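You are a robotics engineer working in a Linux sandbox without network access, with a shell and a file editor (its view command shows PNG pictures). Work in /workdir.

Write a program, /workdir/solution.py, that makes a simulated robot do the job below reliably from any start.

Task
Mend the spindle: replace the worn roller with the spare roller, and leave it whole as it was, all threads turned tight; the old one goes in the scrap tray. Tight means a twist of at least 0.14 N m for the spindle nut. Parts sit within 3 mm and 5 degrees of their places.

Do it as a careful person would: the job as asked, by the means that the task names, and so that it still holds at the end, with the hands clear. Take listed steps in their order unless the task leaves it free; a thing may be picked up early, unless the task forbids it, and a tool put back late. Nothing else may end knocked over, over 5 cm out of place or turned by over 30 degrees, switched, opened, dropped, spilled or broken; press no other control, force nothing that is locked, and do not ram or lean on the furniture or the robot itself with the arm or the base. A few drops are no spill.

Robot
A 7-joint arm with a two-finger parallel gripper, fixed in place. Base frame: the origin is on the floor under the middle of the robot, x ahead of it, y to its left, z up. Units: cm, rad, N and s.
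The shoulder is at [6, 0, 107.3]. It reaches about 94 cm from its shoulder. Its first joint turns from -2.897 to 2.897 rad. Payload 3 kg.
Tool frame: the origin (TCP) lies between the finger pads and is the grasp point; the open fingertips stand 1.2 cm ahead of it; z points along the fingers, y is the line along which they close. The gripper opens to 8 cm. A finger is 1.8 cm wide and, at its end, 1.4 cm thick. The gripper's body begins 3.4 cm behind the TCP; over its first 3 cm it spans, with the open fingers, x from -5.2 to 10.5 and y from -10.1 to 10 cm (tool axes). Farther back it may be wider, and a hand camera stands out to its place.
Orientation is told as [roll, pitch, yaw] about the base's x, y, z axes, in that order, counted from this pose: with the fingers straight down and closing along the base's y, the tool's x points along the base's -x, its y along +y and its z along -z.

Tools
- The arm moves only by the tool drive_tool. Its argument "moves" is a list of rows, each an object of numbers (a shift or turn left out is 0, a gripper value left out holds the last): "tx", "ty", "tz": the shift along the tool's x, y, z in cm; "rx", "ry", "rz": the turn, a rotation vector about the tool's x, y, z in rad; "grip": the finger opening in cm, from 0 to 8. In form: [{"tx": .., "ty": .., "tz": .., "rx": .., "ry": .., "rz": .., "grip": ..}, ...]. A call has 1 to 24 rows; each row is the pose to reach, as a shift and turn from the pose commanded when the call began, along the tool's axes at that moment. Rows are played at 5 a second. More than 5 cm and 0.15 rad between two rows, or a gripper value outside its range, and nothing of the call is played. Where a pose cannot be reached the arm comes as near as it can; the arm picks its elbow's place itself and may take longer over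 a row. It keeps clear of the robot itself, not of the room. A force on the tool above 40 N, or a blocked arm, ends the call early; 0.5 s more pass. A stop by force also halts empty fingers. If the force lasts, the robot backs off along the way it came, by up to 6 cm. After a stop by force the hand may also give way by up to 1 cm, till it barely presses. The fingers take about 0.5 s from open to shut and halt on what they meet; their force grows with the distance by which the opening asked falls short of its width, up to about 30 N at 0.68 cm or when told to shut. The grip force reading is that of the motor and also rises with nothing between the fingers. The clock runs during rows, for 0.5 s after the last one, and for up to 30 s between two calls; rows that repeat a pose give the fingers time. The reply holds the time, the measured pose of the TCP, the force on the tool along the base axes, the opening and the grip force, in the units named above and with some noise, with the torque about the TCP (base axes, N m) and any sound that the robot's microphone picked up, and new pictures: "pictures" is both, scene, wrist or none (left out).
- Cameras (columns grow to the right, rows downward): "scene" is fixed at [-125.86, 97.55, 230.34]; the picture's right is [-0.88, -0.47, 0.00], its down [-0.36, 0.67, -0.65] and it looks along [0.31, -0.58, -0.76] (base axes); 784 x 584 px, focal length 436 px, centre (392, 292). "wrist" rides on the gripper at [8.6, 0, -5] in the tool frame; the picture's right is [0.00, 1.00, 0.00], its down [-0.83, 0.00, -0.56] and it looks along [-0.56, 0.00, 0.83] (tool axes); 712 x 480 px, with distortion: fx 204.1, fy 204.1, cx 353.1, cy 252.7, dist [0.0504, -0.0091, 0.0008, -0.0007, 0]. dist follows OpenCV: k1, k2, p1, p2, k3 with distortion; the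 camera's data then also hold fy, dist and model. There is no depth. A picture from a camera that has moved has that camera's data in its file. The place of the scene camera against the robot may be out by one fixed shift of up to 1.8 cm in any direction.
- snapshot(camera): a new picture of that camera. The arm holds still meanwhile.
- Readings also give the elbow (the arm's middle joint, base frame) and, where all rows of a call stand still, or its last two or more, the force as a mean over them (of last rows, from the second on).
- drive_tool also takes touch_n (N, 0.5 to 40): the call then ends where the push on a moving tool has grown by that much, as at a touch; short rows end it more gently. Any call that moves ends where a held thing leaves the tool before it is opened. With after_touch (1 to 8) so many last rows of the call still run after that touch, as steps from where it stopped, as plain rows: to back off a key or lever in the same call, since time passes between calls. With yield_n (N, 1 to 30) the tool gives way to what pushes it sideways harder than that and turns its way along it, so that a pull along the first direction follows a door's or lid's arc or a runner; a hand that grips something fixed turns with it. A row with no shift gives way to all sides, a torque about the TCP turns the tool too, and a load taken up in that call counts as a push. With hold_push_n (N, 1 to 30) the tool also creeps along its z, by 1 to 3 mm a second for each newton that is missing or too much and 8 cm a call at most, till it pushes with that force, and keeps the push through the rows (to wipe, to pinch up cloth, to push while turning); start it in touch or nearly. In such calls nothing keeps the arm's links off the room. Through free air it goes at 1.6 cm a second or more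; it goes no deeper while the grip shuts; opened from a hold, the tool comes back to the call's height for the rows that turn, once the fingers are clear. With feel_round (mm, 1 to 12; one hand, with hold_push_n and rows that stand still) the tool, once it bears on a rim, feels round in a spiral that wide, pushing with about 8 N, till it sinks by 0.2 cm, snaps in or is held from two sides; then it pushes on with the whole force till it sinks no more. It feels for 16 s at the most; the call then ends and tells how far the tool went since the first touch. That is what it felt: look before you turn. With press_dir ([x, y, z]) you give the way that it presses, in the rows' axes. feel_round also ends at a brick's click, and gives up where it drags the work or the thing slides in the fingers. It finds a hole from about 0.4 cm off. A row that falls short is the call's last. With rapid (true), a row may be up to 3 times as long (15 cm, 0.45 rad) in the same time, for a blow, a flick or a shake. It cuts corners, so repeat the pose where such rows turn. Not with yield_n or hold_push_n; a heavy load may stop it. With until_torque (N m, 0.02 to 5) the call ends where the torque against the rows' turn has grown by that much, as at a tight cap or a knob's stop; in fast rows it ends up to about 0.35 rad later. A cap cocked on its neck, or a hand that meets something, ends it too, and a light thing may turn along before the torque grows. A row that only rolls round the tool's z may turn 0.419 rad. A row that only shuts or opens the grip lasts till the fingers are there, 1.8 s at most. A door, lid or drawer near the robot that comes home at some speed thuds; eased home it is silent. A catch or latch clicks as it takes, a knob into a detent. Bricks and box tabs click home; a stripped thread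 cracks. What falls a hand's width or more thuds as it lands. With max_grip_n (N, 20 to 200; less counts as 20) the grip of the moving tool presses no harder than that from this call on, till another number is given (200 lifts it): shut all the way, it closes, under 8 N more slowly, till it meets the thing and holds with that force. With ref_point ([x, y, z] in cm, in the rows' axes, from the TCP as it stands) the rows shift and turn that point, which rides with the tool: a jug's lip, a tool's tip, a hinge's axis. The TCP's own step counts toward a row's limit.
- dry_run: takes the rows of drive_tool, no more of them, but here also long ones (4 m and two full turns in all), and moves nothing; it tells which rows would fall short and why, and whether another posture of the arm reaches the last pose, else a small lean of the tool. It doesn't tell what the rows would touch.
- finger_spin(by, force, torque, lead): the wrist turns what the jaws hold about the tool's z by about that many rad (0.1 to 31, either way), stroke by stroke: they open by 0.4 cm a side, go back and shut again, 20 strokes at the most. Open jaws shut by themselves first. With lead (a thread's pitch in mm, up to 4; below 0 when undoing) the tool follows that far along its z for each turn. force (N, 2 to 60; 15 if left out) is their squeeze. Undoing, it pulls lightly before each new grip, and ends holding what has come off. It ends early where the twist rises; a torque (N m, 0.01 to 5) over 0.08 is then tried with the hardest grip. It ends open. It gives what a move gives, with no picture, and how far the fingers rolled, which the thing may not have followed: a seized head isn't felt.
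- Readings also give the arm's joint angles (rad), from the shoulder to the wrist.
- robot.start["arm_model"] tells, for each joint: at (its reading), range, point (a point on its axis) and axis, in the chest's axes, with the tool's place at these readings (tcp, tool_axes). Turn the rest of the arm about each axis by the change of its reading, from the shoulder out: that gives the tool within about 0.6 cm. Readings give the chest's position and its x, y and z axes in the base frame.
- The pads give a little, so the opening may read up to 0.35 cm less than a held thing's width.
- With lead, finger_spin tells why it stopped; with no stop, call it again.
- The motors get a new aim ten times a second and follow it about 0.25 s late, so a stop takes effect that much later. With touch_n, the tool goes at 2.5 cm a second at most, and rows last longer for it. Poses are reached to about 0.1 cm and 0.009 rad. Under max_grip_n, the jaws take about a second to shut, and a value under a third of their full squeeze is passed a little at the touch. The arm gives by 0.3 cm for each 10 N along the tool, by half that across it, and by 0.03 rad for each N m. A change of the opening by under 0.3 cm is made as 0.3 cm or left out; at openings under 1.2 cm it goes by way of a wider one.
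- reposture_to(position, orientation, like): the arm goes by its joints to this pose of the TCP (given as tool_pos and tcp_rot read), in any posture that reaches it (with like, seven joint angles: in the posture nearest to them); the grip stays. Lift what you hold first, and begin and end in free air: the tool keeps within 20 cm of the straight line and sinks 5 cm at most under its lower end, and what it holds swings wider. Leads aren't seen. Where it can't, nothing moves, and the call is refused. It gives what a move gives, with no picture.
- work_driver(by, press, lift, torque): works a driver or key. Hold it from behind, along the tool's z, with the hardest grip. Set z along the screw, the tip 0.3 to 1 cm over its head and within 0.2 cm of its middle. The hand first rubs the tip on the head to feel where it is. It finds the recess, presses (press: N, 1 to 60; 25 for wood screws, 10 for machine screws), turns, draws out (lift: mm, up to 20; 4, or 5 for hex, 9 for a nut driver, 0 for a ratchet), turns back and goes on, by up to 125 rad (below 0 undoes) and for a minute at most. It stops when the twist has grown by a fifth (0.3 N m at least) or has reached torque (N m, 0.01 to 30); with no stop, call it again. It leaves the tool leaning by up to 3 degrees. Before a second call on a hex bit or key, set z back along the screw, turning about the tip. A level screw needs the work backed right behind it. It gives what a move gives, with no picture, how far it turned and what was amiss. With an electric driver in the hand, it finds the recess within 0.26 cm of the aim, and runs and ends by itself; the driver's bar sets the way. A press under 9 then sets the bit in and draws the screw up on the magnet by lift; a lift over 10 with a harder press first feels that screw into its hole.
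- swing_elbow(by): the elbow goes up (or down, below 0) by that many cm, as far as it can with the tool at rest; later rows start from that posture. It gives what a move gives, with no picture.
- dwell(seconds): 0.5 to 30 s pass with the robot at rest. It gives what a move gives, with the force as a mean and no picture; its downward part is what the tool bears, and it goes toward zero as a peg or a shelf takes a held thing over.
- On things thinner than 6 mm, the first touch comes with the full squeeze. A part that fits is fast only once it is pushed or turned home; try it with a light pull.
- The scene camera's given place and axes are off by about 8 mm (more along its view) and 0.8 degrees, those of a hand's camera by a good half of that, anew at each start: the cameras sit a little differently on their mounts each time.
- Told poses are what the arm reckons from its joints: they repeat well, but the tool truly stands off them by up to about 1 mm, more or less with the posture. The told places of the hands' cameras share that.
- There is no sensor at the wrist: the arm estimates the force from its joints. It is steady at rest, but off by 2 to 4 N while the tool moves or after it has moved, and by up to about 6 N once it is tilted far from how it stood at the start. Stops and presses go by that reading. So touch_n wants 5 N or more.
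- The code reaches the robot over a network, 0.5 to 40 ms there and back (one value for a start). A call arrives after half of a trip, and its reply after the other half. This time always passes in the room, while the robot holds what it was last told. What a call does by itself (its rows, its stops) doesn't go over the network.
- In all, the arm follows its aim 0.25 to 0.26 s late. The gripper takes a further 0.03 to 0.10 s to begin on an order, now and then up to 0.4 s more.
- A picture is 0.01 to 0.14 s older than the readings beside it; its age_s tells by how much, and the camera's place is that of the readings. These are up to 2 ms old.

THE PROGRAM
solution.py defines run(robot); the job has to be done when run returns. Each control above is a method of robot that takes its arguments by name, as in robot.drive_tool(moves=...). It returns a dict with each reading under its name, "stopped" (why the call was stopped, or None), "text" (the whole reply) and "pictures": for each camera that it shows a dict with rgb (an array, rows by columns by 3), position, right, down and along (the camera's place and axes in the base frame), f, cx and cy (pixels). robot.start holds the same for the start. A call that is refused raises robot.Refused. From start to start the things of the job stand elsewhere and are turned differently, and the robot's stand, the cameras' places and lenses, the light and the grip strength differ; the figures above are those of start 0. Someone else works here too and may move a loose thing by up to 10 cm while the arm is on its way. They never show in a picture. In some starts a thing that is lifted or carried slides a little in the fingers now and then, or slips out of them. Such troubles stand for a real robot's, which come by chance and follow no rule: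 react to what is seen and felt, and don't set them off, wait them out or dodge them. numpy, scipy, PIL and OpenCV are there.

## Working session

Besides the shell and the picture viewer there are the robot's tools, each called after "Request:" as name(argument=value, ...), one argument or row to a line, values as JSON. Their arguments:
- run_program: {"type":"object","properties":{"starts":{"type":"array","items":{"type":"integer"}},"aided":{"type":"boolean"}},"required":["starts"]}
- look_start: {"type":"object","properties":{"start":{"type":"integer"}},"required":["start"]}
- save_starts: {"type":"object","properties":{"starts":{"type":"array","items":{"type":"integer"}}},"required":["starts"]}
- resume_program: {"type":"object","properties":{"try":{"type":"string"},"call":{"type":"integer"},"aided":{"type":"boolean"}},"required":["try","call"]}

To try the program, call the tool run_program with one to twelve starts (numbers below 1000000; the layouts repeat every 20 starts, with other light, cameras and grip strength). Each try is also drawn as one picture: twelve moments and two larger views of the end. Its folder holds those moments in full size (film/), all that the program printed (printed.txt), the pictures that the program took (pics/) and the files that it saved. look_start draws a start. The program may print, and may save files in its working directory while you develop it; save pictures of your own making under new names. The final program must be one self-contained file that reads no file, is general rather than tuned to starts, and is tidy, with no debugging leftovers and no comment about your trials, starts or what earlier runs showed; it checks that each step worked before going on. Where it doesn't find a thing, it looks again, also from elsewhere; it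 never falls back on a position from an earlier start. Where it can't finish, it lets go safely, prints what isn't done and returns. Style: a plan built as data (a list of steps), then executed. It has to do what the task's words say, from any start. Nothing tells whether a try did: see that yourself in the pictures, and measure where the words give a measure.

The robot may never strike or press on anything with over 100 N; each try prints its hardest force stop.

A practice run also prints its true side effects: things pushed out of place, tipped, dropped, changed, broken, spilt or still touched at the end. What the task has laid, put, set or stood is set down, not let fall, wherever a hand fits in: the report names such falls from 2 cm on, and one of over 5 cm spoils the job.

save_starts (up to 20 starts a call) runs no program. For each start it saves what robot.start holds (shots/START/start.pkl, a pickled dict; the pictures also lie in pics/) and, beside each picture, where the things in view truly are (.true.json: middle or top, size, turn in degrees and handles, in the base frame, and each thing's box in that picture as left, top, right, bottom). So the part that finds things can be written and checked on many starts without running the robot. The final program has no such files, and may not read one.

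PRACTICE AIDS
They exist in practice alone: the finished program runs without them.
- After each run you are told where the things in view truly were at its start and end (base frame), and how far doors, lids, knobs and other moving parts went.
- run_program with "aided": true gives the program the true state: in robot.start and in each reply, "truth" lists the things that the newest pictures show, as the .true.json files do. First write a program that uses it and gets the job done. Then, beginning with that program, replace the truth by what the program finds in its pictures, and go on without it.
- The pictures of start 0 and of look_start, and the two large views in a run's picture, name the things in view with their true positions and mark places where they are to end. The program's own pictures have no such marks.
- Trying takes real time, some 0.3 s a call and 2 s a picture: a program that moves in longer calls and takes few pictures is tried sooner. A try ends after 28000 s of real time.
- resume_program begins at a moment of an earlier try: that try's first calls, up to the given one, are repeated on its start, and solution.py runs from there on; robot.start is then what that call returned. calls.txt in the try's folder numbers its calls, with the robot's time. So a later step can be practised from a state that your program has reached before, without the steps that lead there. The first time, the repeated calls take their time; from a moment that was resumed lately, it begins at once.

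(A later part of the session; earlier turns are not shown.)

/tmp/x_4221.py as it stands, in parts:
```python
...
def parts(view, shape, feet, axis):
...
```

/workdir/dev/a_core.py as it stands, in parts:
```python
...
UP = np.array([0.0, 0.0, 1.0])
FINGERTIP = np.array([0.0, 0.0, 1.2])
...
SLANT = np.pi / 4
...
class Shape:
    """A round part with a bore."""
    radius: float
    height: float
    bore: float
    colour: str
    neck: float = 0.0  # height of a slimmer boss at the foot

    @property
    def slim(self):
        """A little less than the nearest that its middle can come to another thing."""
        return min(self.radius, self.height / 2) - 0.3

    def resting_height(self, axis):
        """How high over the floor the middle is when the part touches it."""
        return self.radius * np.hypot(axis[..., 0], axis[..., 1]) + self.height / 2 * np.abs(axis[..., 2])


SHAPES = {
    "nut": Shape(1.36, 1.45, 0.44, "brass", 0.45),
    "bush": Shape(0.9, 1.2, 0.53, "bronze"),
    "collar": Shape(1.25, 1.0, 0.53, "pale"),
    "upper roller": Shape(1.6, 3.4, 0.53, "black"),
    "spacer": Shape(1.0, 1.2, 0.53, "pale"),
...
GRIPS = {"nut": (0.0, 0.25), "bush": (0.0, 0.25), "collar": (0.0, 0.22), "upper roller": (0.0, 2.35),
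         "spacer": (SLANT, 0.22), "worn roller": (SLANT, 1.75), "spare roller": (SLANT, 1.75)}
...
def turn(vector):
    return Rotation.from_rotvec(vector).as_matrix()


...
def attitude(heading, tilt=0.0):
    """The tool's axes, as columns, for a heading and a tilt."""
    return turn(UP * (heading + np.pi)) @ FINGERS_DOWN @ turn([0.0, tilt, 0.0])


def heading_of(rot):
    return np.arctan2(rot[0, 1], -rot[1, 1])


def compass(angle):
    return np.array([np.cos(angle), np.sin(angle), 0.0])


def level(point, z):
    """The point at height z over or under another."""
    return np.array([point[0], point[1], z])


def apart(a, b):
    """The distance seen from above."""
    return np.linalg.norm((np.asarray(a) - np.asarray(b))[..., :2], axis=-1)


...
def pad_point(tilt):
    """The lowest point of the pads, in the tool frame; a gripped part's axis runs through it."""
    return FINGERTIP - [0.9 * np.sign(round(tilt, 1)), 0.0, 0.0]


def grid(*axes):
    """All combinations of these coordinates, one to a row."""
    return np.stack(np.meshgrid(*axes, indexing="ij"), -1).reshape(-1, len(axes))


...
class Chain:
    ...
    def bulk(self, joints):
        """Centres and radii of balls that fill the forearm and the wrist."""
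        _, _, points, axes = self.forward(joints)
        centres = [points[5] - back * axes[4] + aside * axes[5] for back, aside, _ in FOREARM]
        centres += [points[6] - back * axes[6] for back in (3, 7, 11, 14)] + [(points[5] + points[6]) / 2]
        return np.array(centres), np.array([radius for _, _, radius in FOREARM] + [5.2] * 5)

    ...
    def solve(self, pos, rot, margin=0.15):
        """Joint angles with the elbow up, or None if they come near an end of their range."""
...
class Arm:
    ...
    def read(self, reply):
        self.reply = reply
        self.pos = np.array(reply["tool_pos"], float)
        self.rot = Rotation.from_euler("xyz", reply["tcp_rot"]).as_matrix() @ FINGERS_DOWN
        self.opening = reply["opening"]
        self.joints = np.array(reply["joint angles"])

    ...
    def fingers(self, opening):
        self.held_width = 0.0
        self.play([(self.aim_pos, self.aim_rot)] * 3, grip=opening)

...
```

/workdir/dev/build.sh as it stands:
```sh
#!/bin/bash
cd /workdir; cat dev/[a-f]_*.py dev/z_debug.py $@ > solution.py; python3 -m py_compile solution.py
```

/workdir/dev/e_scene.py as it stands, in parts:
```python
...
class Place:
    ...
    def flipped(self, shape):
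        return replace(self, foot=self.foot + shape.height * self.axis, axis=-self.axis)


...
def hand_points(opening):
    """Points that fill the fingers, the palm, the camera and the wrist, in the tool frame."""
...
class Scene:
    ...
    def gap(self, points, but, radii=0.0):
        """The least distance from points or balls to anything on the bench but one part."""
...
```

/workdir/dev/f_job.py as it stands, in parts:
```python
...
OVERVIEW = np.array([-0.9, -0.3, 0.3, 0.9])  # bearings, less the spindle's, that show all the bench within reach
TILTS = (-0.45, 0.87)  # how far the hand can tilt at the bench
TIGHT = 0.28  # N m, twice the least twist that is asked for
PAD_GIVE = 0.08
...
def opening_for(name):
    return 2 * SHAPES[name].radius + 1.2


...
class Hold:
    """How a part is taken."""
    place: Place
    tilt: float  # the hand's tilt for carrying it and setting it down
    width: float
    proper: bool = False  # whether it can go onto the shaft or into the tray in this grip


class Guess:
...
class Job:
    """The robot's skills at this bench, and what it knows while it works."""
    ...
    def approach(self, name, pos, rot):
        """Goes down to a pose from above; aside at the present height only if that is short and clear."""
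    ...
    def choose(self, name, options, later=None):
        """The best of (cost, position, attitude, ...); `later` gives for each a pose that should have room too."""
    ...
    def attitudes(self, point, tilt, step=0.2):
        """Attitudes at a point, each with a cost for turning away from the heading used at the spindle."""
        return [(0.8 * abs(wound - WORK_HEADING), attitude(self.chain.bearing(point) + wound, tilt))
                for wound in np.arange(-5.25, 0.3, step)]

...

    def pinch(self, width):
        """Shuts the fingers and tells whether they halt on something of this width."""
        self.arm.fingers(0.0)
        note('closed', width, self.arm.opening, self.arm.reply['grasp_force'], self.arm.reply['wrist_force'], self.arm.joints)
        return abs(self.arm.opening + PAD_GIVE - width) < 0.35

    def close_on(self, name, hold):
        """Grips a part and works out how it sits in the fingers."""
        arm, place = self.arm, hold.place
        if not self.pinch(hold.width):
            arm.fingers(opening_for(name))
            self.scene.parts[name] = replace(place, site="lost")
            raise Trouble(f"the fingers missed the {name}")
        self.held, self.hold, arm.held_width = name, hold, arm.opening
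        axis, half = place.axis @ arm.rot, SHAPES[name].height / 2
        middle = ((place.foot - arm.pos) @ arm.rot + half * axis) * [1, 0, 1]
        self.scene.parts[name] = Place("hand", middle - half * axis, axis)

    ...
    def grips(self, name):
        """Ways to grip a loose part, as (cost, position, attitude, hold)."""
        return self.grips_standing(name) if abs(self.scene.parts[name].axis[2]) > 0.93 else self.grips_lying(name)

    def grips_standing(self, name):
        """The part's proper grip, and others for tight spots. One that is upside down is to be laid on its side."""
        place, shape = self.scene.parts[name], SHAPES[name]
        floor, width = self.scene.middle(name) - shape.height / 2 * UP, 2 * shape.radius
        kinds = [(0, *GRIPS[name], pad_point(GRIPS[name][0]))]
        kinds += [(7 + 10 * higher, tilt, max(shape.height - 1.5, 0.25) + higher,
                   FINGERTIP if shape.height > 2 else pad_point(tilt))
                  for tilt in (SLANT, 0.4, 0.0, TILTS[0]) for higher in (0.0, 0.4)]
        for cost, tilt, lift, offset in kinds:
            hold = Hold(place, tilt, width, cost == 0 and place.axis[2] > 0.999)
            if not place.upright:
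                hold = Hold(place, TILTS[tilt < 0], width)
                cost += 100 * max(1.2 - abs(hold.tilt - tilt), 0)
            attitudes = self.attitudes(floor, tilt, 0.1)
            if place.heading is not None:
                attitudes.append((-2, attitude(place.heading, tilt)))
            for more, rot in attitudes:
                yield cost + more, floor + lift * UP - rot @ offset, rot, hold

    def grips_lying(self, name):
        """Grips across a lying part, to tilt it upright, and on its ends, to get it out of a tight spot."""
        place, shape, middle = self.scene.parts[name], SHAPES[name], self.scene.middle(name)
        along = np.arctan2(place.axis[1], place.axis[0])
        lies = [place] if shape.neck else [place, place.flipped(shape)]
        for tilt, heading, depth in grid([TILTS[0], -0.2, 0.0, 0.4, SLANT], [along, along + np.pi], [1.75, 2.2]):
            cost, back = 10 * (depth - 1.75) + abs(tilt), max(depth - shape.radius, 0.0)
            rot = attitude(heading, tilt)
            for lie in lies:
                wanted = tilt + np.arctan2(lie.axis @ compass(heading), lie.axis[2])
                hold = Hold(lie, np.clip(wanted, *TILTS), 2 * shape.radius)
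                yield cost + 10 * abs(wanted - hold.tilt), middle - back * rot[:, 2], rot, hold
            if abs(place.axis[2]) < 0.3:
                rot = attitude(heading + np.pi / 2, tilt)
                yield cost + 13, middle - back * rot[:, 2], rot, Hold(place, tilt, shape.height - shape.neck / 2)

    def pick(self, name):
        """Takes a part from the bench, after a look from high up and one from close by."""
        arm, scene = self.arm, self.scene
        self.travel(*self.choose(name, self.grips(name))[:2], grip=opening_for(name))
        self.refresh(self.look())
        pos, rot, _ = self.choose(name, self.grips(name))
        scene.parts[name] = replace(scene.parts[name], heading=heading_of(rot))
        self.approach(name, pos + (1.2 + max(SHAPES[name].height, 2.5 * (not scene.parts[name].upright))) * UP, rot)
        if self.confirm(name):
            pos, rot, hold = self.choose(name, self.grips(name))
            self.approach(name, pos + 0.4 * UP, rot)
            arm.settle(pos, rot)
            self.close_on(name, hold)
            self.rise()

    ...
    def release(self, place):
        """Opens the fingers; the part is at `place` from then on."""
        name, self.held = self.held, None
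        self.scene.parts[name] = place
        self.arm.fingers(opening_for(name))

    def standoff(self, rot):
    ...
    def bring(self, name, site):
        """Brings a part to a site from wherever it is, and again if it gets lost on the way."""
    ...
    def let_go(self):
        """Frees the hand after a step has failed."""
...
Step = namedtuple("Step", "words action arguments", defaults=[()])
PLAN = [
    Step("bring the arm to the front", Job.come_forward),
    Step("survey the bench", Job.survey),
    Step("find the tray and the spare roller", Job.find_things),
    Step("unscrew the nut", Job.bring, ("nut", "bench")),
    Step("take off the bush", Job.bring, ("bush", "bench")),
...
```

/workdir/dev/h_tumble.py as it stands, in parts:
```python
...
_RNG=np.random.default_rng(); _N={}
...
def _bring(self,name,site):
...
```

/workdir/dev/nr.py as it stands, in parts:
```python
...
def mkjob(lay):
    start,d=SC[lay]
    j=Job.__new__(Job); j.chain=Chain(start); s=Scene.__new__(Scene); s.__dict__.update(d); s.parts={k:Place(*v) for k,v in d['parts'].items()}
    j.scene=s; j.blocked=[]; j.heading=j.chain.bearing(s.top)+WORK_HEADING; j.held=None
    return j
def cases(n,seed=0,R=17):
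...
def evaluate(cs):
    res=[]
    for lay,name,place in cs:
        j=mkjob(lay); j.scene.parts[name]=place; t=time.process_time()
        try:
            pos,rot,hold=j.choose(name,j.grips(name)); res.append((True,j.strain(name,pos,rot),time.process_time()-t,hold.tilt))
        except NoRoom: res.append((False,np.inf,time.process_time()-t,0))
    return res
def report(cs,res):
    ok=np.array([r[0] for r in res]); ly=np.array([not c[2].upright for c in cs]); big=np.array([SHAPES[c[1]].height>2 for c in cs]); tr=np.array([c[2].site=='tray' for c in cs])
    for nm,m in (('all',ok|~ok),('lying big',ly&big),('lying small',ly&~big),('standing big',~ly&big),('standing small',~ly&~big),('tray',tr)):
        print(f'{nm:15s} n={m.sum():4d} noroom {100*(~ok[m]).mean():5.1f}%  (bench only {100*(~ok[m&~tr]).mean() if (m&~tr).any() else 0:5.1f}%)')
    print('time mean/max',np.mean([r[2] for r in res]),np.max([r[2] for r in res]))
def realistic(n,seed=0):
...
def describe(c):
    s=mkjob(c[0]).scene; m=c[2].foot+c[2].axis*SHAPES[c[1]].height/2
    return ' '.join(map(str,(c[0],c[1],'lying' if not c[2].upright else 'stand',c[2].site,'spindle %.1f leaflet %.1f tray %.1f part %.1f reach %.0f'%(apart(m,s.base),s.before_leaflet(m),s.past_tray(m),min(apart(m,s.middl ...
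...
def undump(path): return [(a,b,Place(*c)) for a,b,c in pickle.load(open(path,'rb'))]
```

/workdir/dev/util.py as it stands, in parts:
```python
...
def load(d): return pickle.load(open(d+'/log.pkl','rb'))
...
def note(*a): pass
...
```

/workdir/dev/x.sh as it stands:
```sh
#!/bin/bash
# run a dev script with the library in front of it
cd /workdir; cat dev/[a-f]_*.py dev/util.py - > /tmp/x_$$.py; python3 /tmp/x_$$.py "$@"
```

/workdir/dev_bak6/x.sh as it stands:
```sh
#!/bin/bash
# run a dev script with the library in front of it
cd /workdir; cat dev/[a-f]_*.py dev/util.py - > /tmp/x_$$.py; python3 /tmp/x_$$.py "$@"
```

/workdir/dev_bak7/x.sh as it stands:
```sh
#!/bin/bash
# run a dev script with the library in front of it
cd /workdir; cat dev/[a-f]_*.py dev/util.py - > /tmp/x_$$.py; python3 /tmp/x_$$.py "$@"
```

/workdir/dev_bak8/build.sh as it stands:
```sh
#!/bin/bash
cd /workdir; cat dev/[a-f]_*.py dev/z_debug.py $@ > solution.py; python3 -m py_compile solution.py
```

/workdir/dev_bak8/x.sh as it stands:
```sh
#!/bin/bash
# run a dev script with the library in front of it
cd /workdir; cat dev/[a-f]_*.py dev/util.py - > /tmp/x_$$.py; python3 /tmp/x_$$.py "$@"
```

```bash
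cd /workdir; cat > /tmp/why.py <<'EOF'
import collections
def wide(j,name,tilts,skews,rolls=(0,)):
    place,shape,middle=j.scene.parts[name],SHAPES[name],j.scene.middle(name)
    if abs(place.axis[2])>0.93:
        floor=middle-shape.height/2*UP
        for tilt in tilts:
            for higher in (0,0.4):
                lift=max(shape.height-1.5,0.25)+higher; off=FINGERTIP if shape.height>2 else pad_point(tilt)
                for _,rot in j.attitudes(floor,tilt,0.1): yield floor+lift*UP-rot@off,rot
    else:
        along=np.arctan2(place.axis[1],place.axis[0])
        for tilt,q,depth,skew,roll in grid(tilts,np.arange(4),[1.75,2.2],skews,rolls):
            back=max(depth-shape.radius,0); rot=attitude(along+q*np.pi/2+skew,tilt)@turn([roll,0,0])
            yield middle-back*rot[:,2],rot
def stage(j,name,pos,rot):
    hand=pos+hand_points(opening_for(name))@rot.T
    if j.scene.gap(hand,name)<0.3: return 0
    q=j.chain.solve(pos,rot)
    if q is None:
        return 1
    if j.chain.solve(level(pos,j.scene.top[2]+4.5),rot) is None: return 2
    c,r=j.chain.bulk(q); g=j.scene.gap(c,name,r)
    return 3 if g<0.3 else 4 if g<1.3 else 5
T0=[-0.45,-0.2,0,0.4,SLANT]; T1=[-0.45,-0.3,-0.15,0,0.2,0.4,0.6,SLANT,0.87]
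for nm,cs in (('real',undump('/tmp/bad_real.pkl')),('uni',undump('/tmp/bad_uni.pkl')[::3])):
    tab=[]
    for c in cs:
        j=mkjob(c[0]); j.scene.parts[c[1]]=c[2]; row=[]
        for args in ((T0,[0]),(T1,[0]),(T1,[-.3,0,.3]),(T1,[-.5,-.25,0,.25,.5])):
            if c[2].upright and len(args[1])>1: row.append(row[-1]); continue
            best=0
            for p,r in wide(j,c[1],*args):
                best=max(best,stage(j,c[1],p,r))
                if best==5: break
            row.append(best)
        tab.append(row)
        if nm=='real': print(describe(c),row)
    tab=np.array(tab); print(nm,len(tab))
    for k in range(tab.shape[1]): print(np.bincount(tab[:,k],minlength=6))
EOF
cat dev/nr.py /tmp/why.py | OMP_NUM_THREADS=1 dev/x.sh
```

```text
0 bush lying bench spindle 4.0 leaflet 13.4 tray 5.2 part 10.9 reach 51 [0, 0, 0, 0]
0 spacer stand bench spindle 5.0 leaflet 14.5 tray 13.4 part 8.8 reach 49 [4, 4, 4, 4]
2 spare roller lying bench spindle 9.8 leaflet 14.8 tray 10.1 part 14.2 reach 78 [3, 3, 3, 5]
2 collar stand bench spindle 4.5 leaflet 22.6 tray 5.2 part 9.1 reach 70 [0, 5, 5, 5]
2 spacer stand bench spindle 6.4 leaflet 16.9 tray 8.0 part 6.5 reach 75 [4, 4, 4, 4]
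2 bush stand bench spindle 4.0 leaflet 20.2 tray 4.7 part 7.9 reach 72 [0, 0, 0, 0]
3 spacer stand bench spindle 4.4 leaflet 14.9 tray 14.4 part 8.8 reach 69 [1, 1, 1, 1]
4 spare roller stand bench spindle 5.1 leaflet 14.6 tray 7.6 part 14.3 reach 76 [1, 1, 1, 1]
6 nut stand bench spindle 3.8 leaflet 20.8 tray 7.8 part 8.8 reach 68 [0, 0, 0, 0]
6 upper roller lying bench spindle 10.5 leaflet 21.8 tray 2.4 part 8.2 reach 72 [0, 0, 4, 5]
7 spacer stand bench spindle 19.9 leaflet 10.0 tray 25.3 part 16.8 reach 91 [1, 1, 1, 1]
7 spacer lying bench spindle 18.5 leaflet 14.1 tray 26.2 part 12.9 reach 87 [1, 1, 1, 5]
10 spare roller lying bench spindle 8.3 leaflet 7.6 tray 4.5 part 15.2 reach 72 [3, 3, 5, 5]
10 collar lying bench spindle 14.7 leaflet 19.3 tray 1.8 part 7.2 reach 63 [0, 0, 0, 0]
11 spare roller lying bench spindle 8.6 leaflet 16.4 tray 4.7 part 12.7 reach 70 [3, 5, 5, 5]
11 spare roller lying bench spindle 6.5 leaflet 21.1 tray 2.9 part 8.8 reach 65 [1, 1, 1, 1]
13 spacer stand tray spindle 13.4 leaflet 10.2 tray -3.2 part 2.7 reach 82 [0, 0, 0, 0]
13 bush stand bench spindle 4.2 leaflet 10.1 tray 13.3 part 13.3 reach 72 [0, 0, 0, 0]
13 bush stand bench spindle 4.3 leaflet 9.6 tray 13.3 part 13.9 reach 72 [0, 0, 0, 0]
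17 spacer lying bench spindle 20.9 leaflet 6.4 tray 16.8 part 20.9 reach 92 [1, 1, 1, 1]
17 spare roller lying bench spindle 9.6 leaflet 18.5 tray 16.1 part 7.1 reach 78 [4, 5, 5, 5]
17 bush lying bench spindle 7.1 leaflet 23.7 tray 2.5 part 8.1 reach 78 [0, 0, 1, 1]
17 nut stand bench spindle 4.7 leaflet 19.7 tray 10.6 part 15.8 reach 78 [1, 1, 1, 1]
19 collar lying bench spindle 6.4 leaflet 20.4 tray 3.7 part 9.6 reach 64 [0, 0, 5, 5]
real 24
[11  7  0  3  3  0]
[10  7  0  2  2  3]
[7 8 0 1 3 5]
[7 7 0 0 2 8]
uni 83
[27 29  0 18  9  0]
[25 25  1 17  8  7]
[16 22  0 22  6 17]
[14 19  0 20  5 25]
```

```bash
cd /workdir; cat dev/h_tumble.py dev/h_makeshift.py dev/h_far.py; grep -n "opening_for" dev/[a-f]_*.py
```

```text
# ---- development only: forced tumbles
_RNG=np.random.default_rng(); _N={}
_sd=Job.set_down
def _tumble(self,pos,rot):
    name=self.held; arm=self.arm
    if _N.get(name,0)<(3 if name=='nut' else 1) and self.scene.parts[name].axis@rot[2]>0.95:
        _N[name]=_N.get(name,0)+1
        t=self.hold.tilt; t2=t+(_RNG.uniform(1.0,1.35) if t<0.4 else -_RNG.uniform(1.0,1.4))
        r2=attitude(heading_of(rot),t2); hand=hand_points(opening_for(name))
        for h in (3,4,5,6,8,10,13,17):
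            if self.scene.gap(pos+h*UP+hand@r2.T,name)>0.8 and self.scene.gap(pos+h*UP+hand@attitude(heading_of(rot),(t+t2)/2).T,name)>0.8 and self.chain.reaches(pos+h*UP,r2):
                arm.move(pos+h*UP,rot,2.0,touch=BUMP); arm.move(pos+h*UP,r2,2.0,touch=BUMP)
                note('FORCED',name,h,t2-t); raise Slipped('forced')
    return _sd(self,pos,rot)
Job.set_down=_tumble
def _bring(self,name,site):
    try:
        self.bring(name,site)
        if name=='nut':
            while _N.get(name,0)<3 and self.scene.parts[name].site=='bench':
                n=_N.get(name,0); self.pick(name); self.bring(name,site)
                if _N.get(name,0)==n: break
        t=LOG[-1]['truth'] or []
        m=self.scene.middle(name)
        t=[x for x in t if 'centre' in x and apart(x['centre'],m)<2.5]
        note('RESULT',name,self.scene.parts[name].site,m,[(x['name'],x['centre'],x.get('tilt')) for x in t])
    except Trouble as e:
        note('RESULT',name,'FAILED',e); self.let_go()
        if self.scene.parts[name].site=='spindle': raise
PLAN[2:]=[(w,_bring,a) for w,_,a in PLAN[2:8]]+PLAN[-2:]

# harness: the first pick of each part is in a makeshift grip
_gs=Job.grips_standing; _DONE=set(); _co=Job.close_on
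def _g(self,name):
    for o in _gs(self,name):
        if name in _DONE or not o[3].proper: yield o
Job.grips_standing=_g
def _c2(self,name,hold):
    _co(self,name,hold)
    if hold.place.site=='bench': _DONE.add(name); note('HOLD',name,hold.tilt,hold.proper)
Job.close_on=_c2

# ---- development only: parts let go far from the spindle
_RNG=np.random.default_rng(); _N={}
_park=Job.park
def _far(self):
    name=self.held; arm=self.arm; sc=self.scene
    if name not in _N:
        _N[name]=1; n=sc.leaflet[1]*[1,1,0]; n/=np.linalg.norm(n); side=np.cross(UP,n)
        for _ in range(200):
            p=sc.base+side*_RNG.choice([-1,1])*_RNG.uniform(28,68)+n*_RNG.uniform(-8,6)
            rot=attitude(self.chain.bearing(p)+WORK_HEADING,self.hold.tilt); pos=p+self.standoff(rot)+4.5*UP
            if abs(self.chain.bearing(p))<1.95 and apart(p,self.chain.shoulder)<76 and self.chain.solve(pos,rot) is not None and sc.gap(pos+hand_points(5)@rot.T,name)>2:
                last=arm.pos.copy()
                self.travel(pos,rot); arm.move(pos,rot,2.0,touch=BUMP)
                note('FORCED',name,p)
                self.release(Place('lost',last+3.5*compass(self.heading),UP,unsure=True)); return
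    return _park(self)
Job.park=_far
_settled=Job.settled
Job.settled=lambda self,name: _settled(self,name) and apart(self.scene.middle(name),self.scene.base)<25
def _bring(self,name,site):
    try:
        self.bring(name,site)
        t=LOG[-1]['truth'] or []
        m=self.scene.middle(name)
        t=[x for x in t if 'centre' in x and apart(x['centre'],m)<2.5]
        note('RESULT',name,self.scene.parts[name].site,m,[(x['name'],x['centre'],x.get('tilt')) for x in t])
    except Trouble as e:
        note('RESULT',name,'FAILED',e); self.let_go()
        if self.scene.parts[name].site=='spindle': raise
PLAN[3:]=[Step(s.words,_bring,s.arguments) for s in PLAN[3:8]]+PLAN[-1:]
dev/f_job.py:17:def opening_for(name):
dev/f_job.py:231:        arm, hand = self.arm, hand_points(opening_for(name))
dev/f_job.py:242:        hand = pos + hand_points(opening_for(name)) @ rot.T
dev/f_job.py:359:            self.arm.fingers(opening_for(name))
dev/f_job.py:390:            arm.fingers(opening_for(name))
dev/f_job.py:405:        self.travel(pos, rot, grip=opening_for(name))
dev/f_job.py:465:        self.travel(*self.choose(name, self.grips(name))[:2], grip=opening_for(name))
dev/f_job.py:483:        self.arm.fingers(opening_for(name))
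```

```bash
cd /workdir; cp -r dev dev_bak9; python3 - <<'EOF'
p='dev/f_job.py'; s=open(p).read()
def rep(old,new,n=1):
    global s
    assert s.count(old)==n,(old,s.count(old)); s=s.replace(old,new)
rep('''def opening_for(name):
    return 2 * SHAPES[name].radius + 1.2


''','')
rep('''    width: float
    proper: bool = False  # whether it can go onto the shaft or into the tray in this grip
''','''    width: float
    proper: bool = False  # whether it can go onto the shaft or into the tray in this grip
    play: float = 0.0  # by how much it may be wider than that, if it sits askew to the pads
''')
s=s.replace('opening_for(name)','self.opening_for(name)')
rep('''    def pinch(self, width):
        """Shuts the fingers and tells whether they halt on something of this width."""
''','''    def opening_for(self, name):
        """How far the fingers open for a part; one that lies may be met across its diagonal."""
        place, shape = self.scene.parts[name], SHAPES[name]
        lying = place.site != "hand" and not place.upright
        return max(2 * shape.radius + 1.2, lying * (shape.diagonal + 0.6))

    def pinch(self, width, play=0.0):
        """Shuts the fingers and tells whether they halt on something of this width."""
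''')
rep("return abs(self.arm.opening + PAD_GIVE - width) < 0.35","return -0.35 < self.arm.opening + PAD_GIVE - width < play + 0.35")
rep("if not self.pinch(hold.width):","if not self.pinch(hold.width, hold.play):")
rep("self.held, self.hold, arm.held_width = name, hold, arm.opening","self.held, self.hold, arm.held_width = name, hold, min(arm.opening, hold.width)")
rep('''        self.scene.parts[name] = place
        self.arm.fingers(self.opening_for(name))
''','''        self.scene.parts[name] = place
        self.arm.fingers(max(self.opening_for(name), self.arm.opening + 0.8))
''')
rep('''                  for tilt in (SLANT, 0.4, 0.0, TILTS[0]) for higher in (0.0, 0.4)]''','''                  for tilt in TILTS for higher in (0.0, 0.4)]''')
rep("hold = Hold(place, TILTS[tilt < 0], width)","hold = Hold(place, TILTS[-1 if tilt < 0 else 0], width)")
rep("TILTS = (-0.45, 0.87)  # how far the hand can tilt at the bench","TILTS = (-0.45, -0.2, 0.0, 0.2, 0.4, 0.6, SLANT, 0.87)  # over the range that the hand has at the bench")
old=s[s.index('    def grips_lying'):s.index('    def pick(')]
new='''    def grips_lying(self, name):
        """Grips across a lying part, to tilt it upright, and at any heading, to get it out of a tight spot."""
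        place, shape, middle = self.scene.parts[name], SHAPES[name], self.scene.middle(name)
        along = np.arctan2(place.axis[1], place.axis[0])
        lies = [place] if shape.neck else [place, place.flipped(shape)]
        least = min(2 * shape.radius, shape.height - shape.neck)
        for tilt, depth in grid(TILTS, [1.75, 2.2]):
            cost, back = 10 * (depth - 1.75) + abs(tilt), max(depth - shape.radius, 0.0)
            for heading in along + np.array([0.0, np.pi]):
                rot = attitude(heading, tilt)
                for lie in lies:
                    wanted = tilt + np.arctan2(lie.axis @ compass(heading), lie.axis[2])
                    hold = Hold(lie, np.clip(wanted, TILTS[0], TILTS[-1]), 2 * shape.radius)
                    yield cost + 10 * abs(wanted - hold.tilt), middle - back * rot[:, 2], rot, hold
            hold = Hold(place, tilt, least, play=shape.diagonal - least)
            for skew in np.arange(1, 32) * np.pi / 16:
                rot = attitude(along + skew, tilt)
                yield cost + 13 + 8 * abs(np.sin(2 * skew)), middle - back * rot[:, 2], rot, hold

'''
rep(old,new)
rep('''            pos, rot, hold = self.choose(name, self.grips(name))
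            self.approach(name, pos + 0.4 * UP, rot)
''','''            pos, rot, hold = self.choose(name, self.grips(name))
            if abs(arm.opening - self.opening_for(name)) > 0.4:
                arm.fingers(self.opening_for(name))
            self.approach(name, pos + 0.4 * UP, rot)
''')
open(p,'w').write(s)
p='dev/a_core.py'; s=open(p).read()
rep('''    @property
    def slim(self):''','''    @property
    def diagonal(self):
        return np.hypot(2 * self.radius, self.height)

    @property
    def slim(self):''')
open(p,'w').write(s)
EOF
grep -n "TILTS" dev/[a-f]_*.py
(cat dev/nr.py; cat <<'EOF'
cs=realistic(60); res=evaluate(cs); report(cs,res)
for c,r in zip(cs,res):
    if not r[0]: print(describe(c))
EOF
) | OMP_NUM_THREADS=1 dev/x.sh > /tmp/a.txt &
(cat dev/nr.py; cat <<'EOF'
cs=cases(40)[::2]; res=evaluate(cs); report(cs,res); o=np.array(pickle.load(open('/tmp/ok0.pkl','rb')))[::2]; n=np.array([r[0] for r in res]); print((~o).sum(),(~n).sum(),(o&~n).sum())
EOF
) | OMP_NUM_THREADS=1 dev/x.sh > /tmp/b.txt; wait; cat /tmp/a.txt /tmp/b.txt
```

```text
dev/f_job.py:7:TILTS = (-0.45, -0.2, 0.0, 0.2, 0.4, 0.6, SLANT, 0.87)  # over the range that the hand has at the bench
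dev/f_job.py:437:                  for tilt in TILTS for higher in (0.0, 0.4)]
dev/f_job.py:441:                hold = Hold(place, TILTS[-1 if tilt < 0 else 0], width)
dev/f_job.py:455:        for tilt, depth in grid(TILTS, [1.75, 2.2]):
dev/f_job.py:461:                    hold = Hold(lie, np.clip(wanted, TILTS[0], TILTS[-1]), 2 * shape.radius)
all             n=1200 noroom   1.2%  (bench only   1.1%)
lying big       n=  99 noroom   0.0%  (bench only   0.0%)
lying small     n= 105 noroom   2.9%  (bench only   2.9%)
standing big    n= 303 noroom   0.3%  (bench only   0.3%)
standing small  n= 693 noroom   1.4%  (bench only   1.3%)
tray            n=   1 noroom 100.0%  (bench only   0.0%)
time mean/max 0.19913992242749987 8.770419376999996
0 bush lying bench spindle 4.0 leaflet 13.4 tray 5.2 part 10.9 reach 51
0 spacer stand bench spindle 5.0 leaflet 14.5 tray 13.4 part 8.8 reach 49
2 spacer stand bench spindle 6.4 leaflet 16.9 tray 8.0 part 6.5 reach 75
2 bush stand bench spindle 4.0 leaflet 20.2 tray 4.7 part 7.9 reach 72
3 spacer stand bench spindle 4.4 leaflet 14.9 tray 14.4 part 8.8 reach 69
4 spare roller stand bench spindle 5.1 leaflet 14.6 tray 7.6 part 14.3 reach 76
6 nut stand bench spindle 3.8 leaflet 20.8 tray 7.8 part 8.8 reach 68
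7 spacer stand bench spindle 19.9 leaflet 10.0 tray 25.3 part 16.8 reach 91
13 spacer stand tray spindle 13.4 leaflet 10.2 tray -3.2 part 2.7 reach 82
13 bush stand bench spindle 4.2 leaflet 10.1 tray 13.3 part 13.3 reach 72
13 bush stand bench spindle 4.3 leaflet 9.6 tray 13.3 part 13.9 reach 72
17 spacer lying bench spindle 20.9 leaflet 6.4 tray 16.8 part 20.9 reach 92
17 bush lying bench spindle 7.1 leaflet 23.7 tray 2.5 part 8.1 reach 78
17 nut stand bench spindle 4.7 leaflet 19.7 tray 10.6 part 15.8 reach 78
all             n= 400 noroom  22.8%  (bench only  20.5%)
lying big       n=  69 noroom  15.9%  (bench only  14.7%)
lying small     n=  88 noroom  27.3%  (bench only  26.4%)
standing big    n=  27 noroom  14.8%  (bench only  14.8%)
standing small  n= 216 noroom  24.1%  (bench only  20.7%)
tray            n=  15 noroom  80.0%  (bench only   0.0%)
time mean/max 1.2575094339249995 8.551788207000016
130 91 0
```

```bash
cd /workdir; cat > /tmp/why2.py <<'EOF'
def opts(j,name,shift):
    place,shape,middle=j.scene.parts[name],SHAPES[name],j.scene.middle(name)
    floor=middle-shape.height/2*UP
    for tilt in TILTS:
        for higher in (0,0.4):
          for sh in shift:
            lift=max(shape.height-1.5,0.25)+higher; off=FINGERTIP if shape.height>2 else pad_point(tilt)
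            if shape.height<2 and higher+abs(sh*np.tan(tilt))>0.45: continue
            for _,rot in j.attitudes(floor,tilt,0.1): yield floor+lift*UP-rot@off+sh*compass(heading_of(rot)),rot
def stage(j,name,pos,rot,op):
    hand=pos+hand_points(op)@rot.T
    if j.scene.gap(hand,name)<0.3: return 0
    q=j.chain.solve(pos,rot)
    if q is None: return 1
    if j.chain.solve(level(pos,j.scene.top[2]+4.5),rot) is None: return 2
    c,r=j.chain.bulk(q); g=j.scene.gap(c,name,r)
    return 3 if g<0.3 else 4 if g<1.3 else 5
for nm,cs in (('real',undump('/tmp/bad_real.pkl')),('uni',undump('/tmp/bad_uni.pkl')[::2])):
    tab=[]
    for c in cs:
        if not c[2].upright: continue
        j=mkjob(c[0]); j.scene.parts[c[1]]=c[2]; row=[]; op=j.opening_for(c[1])
        for sh,o in (([0],op),([-.45,0,.45,.9],op),([0],op-0.6)):
            best=0
            for p,r in opts(j,c[1],sh):
                best=max(best,stage(j,c[1],p,r,o))
                if best==5: break
            row.append(best)
        tab.append(row)
        if nm=='real': print(describe(c),row)
    tab=np.array(tab); print(nm,len(tab))
    for k in range(tab.shape[1]): print(np.bincount(tab[:,k],minlength=6))
EOF
cat dev/nr.py /tmp/why2.py | OMP_NUM_THREADS=1 timeout 560 dev/x.sh
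```

```text
(no output)
```

```bash
cd /workdir; pkill -f /tmp/x_; sed -i 's/\[::2\]/[::6]/; s/print(describe(c),row)/print(describe(c),row,flush=True)/' /tmp/why2.py; cat dev/nr.py /tmp/why2.py | OMP_NUM_THREADS=1 timeout 560 dev/x.sh > /tmp/a.txt 2>&1; cat /tmp/a.txt
```

```text
0 spacer stand bench spindle 5.0 leaflet 14.5 tray 13.4 part 8.8 reach 49 [4, 4, 4]
2 collar stand bench spindle 4.5 leaflet 22.6 tray 5.2 part 9.1 reach 70 [5, 5, 5]
2 spacer stand bench spindle 6.4 leaflet 16.9 tray 8.0 part 6.5 reach 75 [4, 4, 4]
2 bush stand bench spindle 4.0 leaflet 20.2 tray 4.7 part 7.9 reach 72 [0, 4, 0]
3 spacer stand bench spindle 4.4 leaflet 14.9 tray 14.4 part 8.8 reach 69 [1, 1, 0]
4 spare roller stand bench spindle 5.1 leaflet 14.6 tray 7.6 part 14.3 reach 76 [1, 1, 1]
6 nut stand bench spindle 3.8 leaflet 20.8 tray 7.8 part 8.8 reach 68 [0, 5, 0]
7 spacer stand bench spindle 19.9 leaflet 10.0 tray 25.3 part 16.8 reach 91 [1, 1, 1]
13 spacer stand tray spindle 13.4 leaflet 10.2 tray -3.2 part 2.7 reach 82 [0, 0, 0]
13 bush stand bench spindle 4.2 leaflet 10.1 tray 13.3 part 13.3 reach 72 [0, 5, 0]
13 bush stand bench spindle 4.3 leaflet 9.6 tray 13.3 part 13.9 reach 72 [0, 5, 0]
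17 nut stand bench spindle 4.7 leaflet 19.7 tray 10.6 part 15.8 reach 78 [1, 1, 1]
real 12
[5 4 0 0 2 1]
[1 4 0 0 3 4]
[6 3 0 0 2 1]
uni 22
[8 7 0 3 2 2]
[7 8 0 2 1 4]
[7 7 0 3 2 3]
```

```bash
cd /workdir; python3 - <<'EOF'
p='dev/f_job.py'; s=open(p).read()
old='''        kinds = [(0, *GRIPS[name], pad_point(GRIPS[name][0]))]
'''
new='''        kinds = [(0, *GRIPS[name], pad_point(GRIPS[name][0])), (13, TILTS[0], 0.65, FINGERTIP)]
'''
assert old in s; open(p,'w').write(s.replace(old,new))
EOF
cat > dev/h_skew.py <<'EOF'

# harness (after h_tumble): first lying pick askew, first standing re-pick in a new makeshift grip
_gl=Job.grips_lying; _gs=Job.grips_standing; _co=Job.close_on; _SK={}; _ST={}; _DL={}; _DS=set()
def _g1(self,name):
    want=_SK.setdefault((name,_DL.get(name,0)),(_RNG.uniform(0.25,1.3),_RNG.choice(TILTS[1:7])))
    for c,pos,rot,hold in _gl(self,name):
        if _DL.get(name,0)>=2: yield c,pos,rot,hold
        elif hold.play:
            sk=np.arcsin(min(abs(rot[:,1]@hold.place.axis),1))
            yield 30*abs(sk-want[0])+10*abs(hold.tilt-want[1]),pos,rot,hold
def _g2(self,name):
    want=_ST.setdefault(name,_RNG.choice([-1,-1,-0.2,0.2,0.6,0.87]))
    for c,pos,rot,hold in _gs(self,name):
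        if name in _DS or not hold.place.upright: yield c,pos,rot,hold
        elif not hold.proper:
            centred=apart(pos+rot@FINGERTIP,hold.place.foot)<0.05 and hold.tilt==TILTS[0]
            yield c+(0 if (centred if want==-1 else hold.tilt==want) else 30),pos,rot,hold
Job.grips_lying=_g1; Job.grips_standing=_g2
def _c3(self,name,hold):
    if hold.place.site=='bench':
        if hold.play: _DL[name]=_DL.get(name,0)+1
        elif hold.place.upright and not hold.proper: _DS.add(name)
        note('HOLD',name,'tilt',hold.tilt,'play',hold.play,'skew',np.arcsin(min(abs(self.arm.rot[:,1]@hold.place.axis),1)),'axis',hold.place.axis,_ST.get(name))
    _co(self,name,hold)
Job.close_on=_c3
def _bring2(self,name,site):
    _bring(self,name,site)
    if self.scene.parts[name].site=='bench' and name not in _DS:
        try: self.pick(name); self.bring(name,site); note('RESULT2',name,self.scene.parts[name].site,self.scene.parts[name].axis)
        except Trouble as e: note('RESULT2',name,'FAILED',e); self.let_go()
PLAN[3:8]=[Step('x',_bring2,s[2]) for s in PLAN[3:8]]
EOF
sed -i 's/^PLAN\[2:\]=.*/PLAN[3:]=[Step(s.words,_bring,s.arguments) for s in PLAN[3:8]]+PLAN[-1:]/' dev/h_tumble.py; dev/build.sh dev/h_tumble.py dev/h_skew.py; tail -5 dev/h_tumble.py
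```

```text
        note('RESULT',name,self.scene.parts[name].site,m,[(x['name'],x['centre'],x.get('tilt')) for x in t])
    except Trouble as e:
        note('RESULT',name,'FAILED',e); self.let_go()
        if self.scene.parts[name].site=='spindle': raise
PLAN[3:]=[Step(s.words,_bring,s.arguments) for s in PLAN[3:8]]+PLAN[-1:]
```

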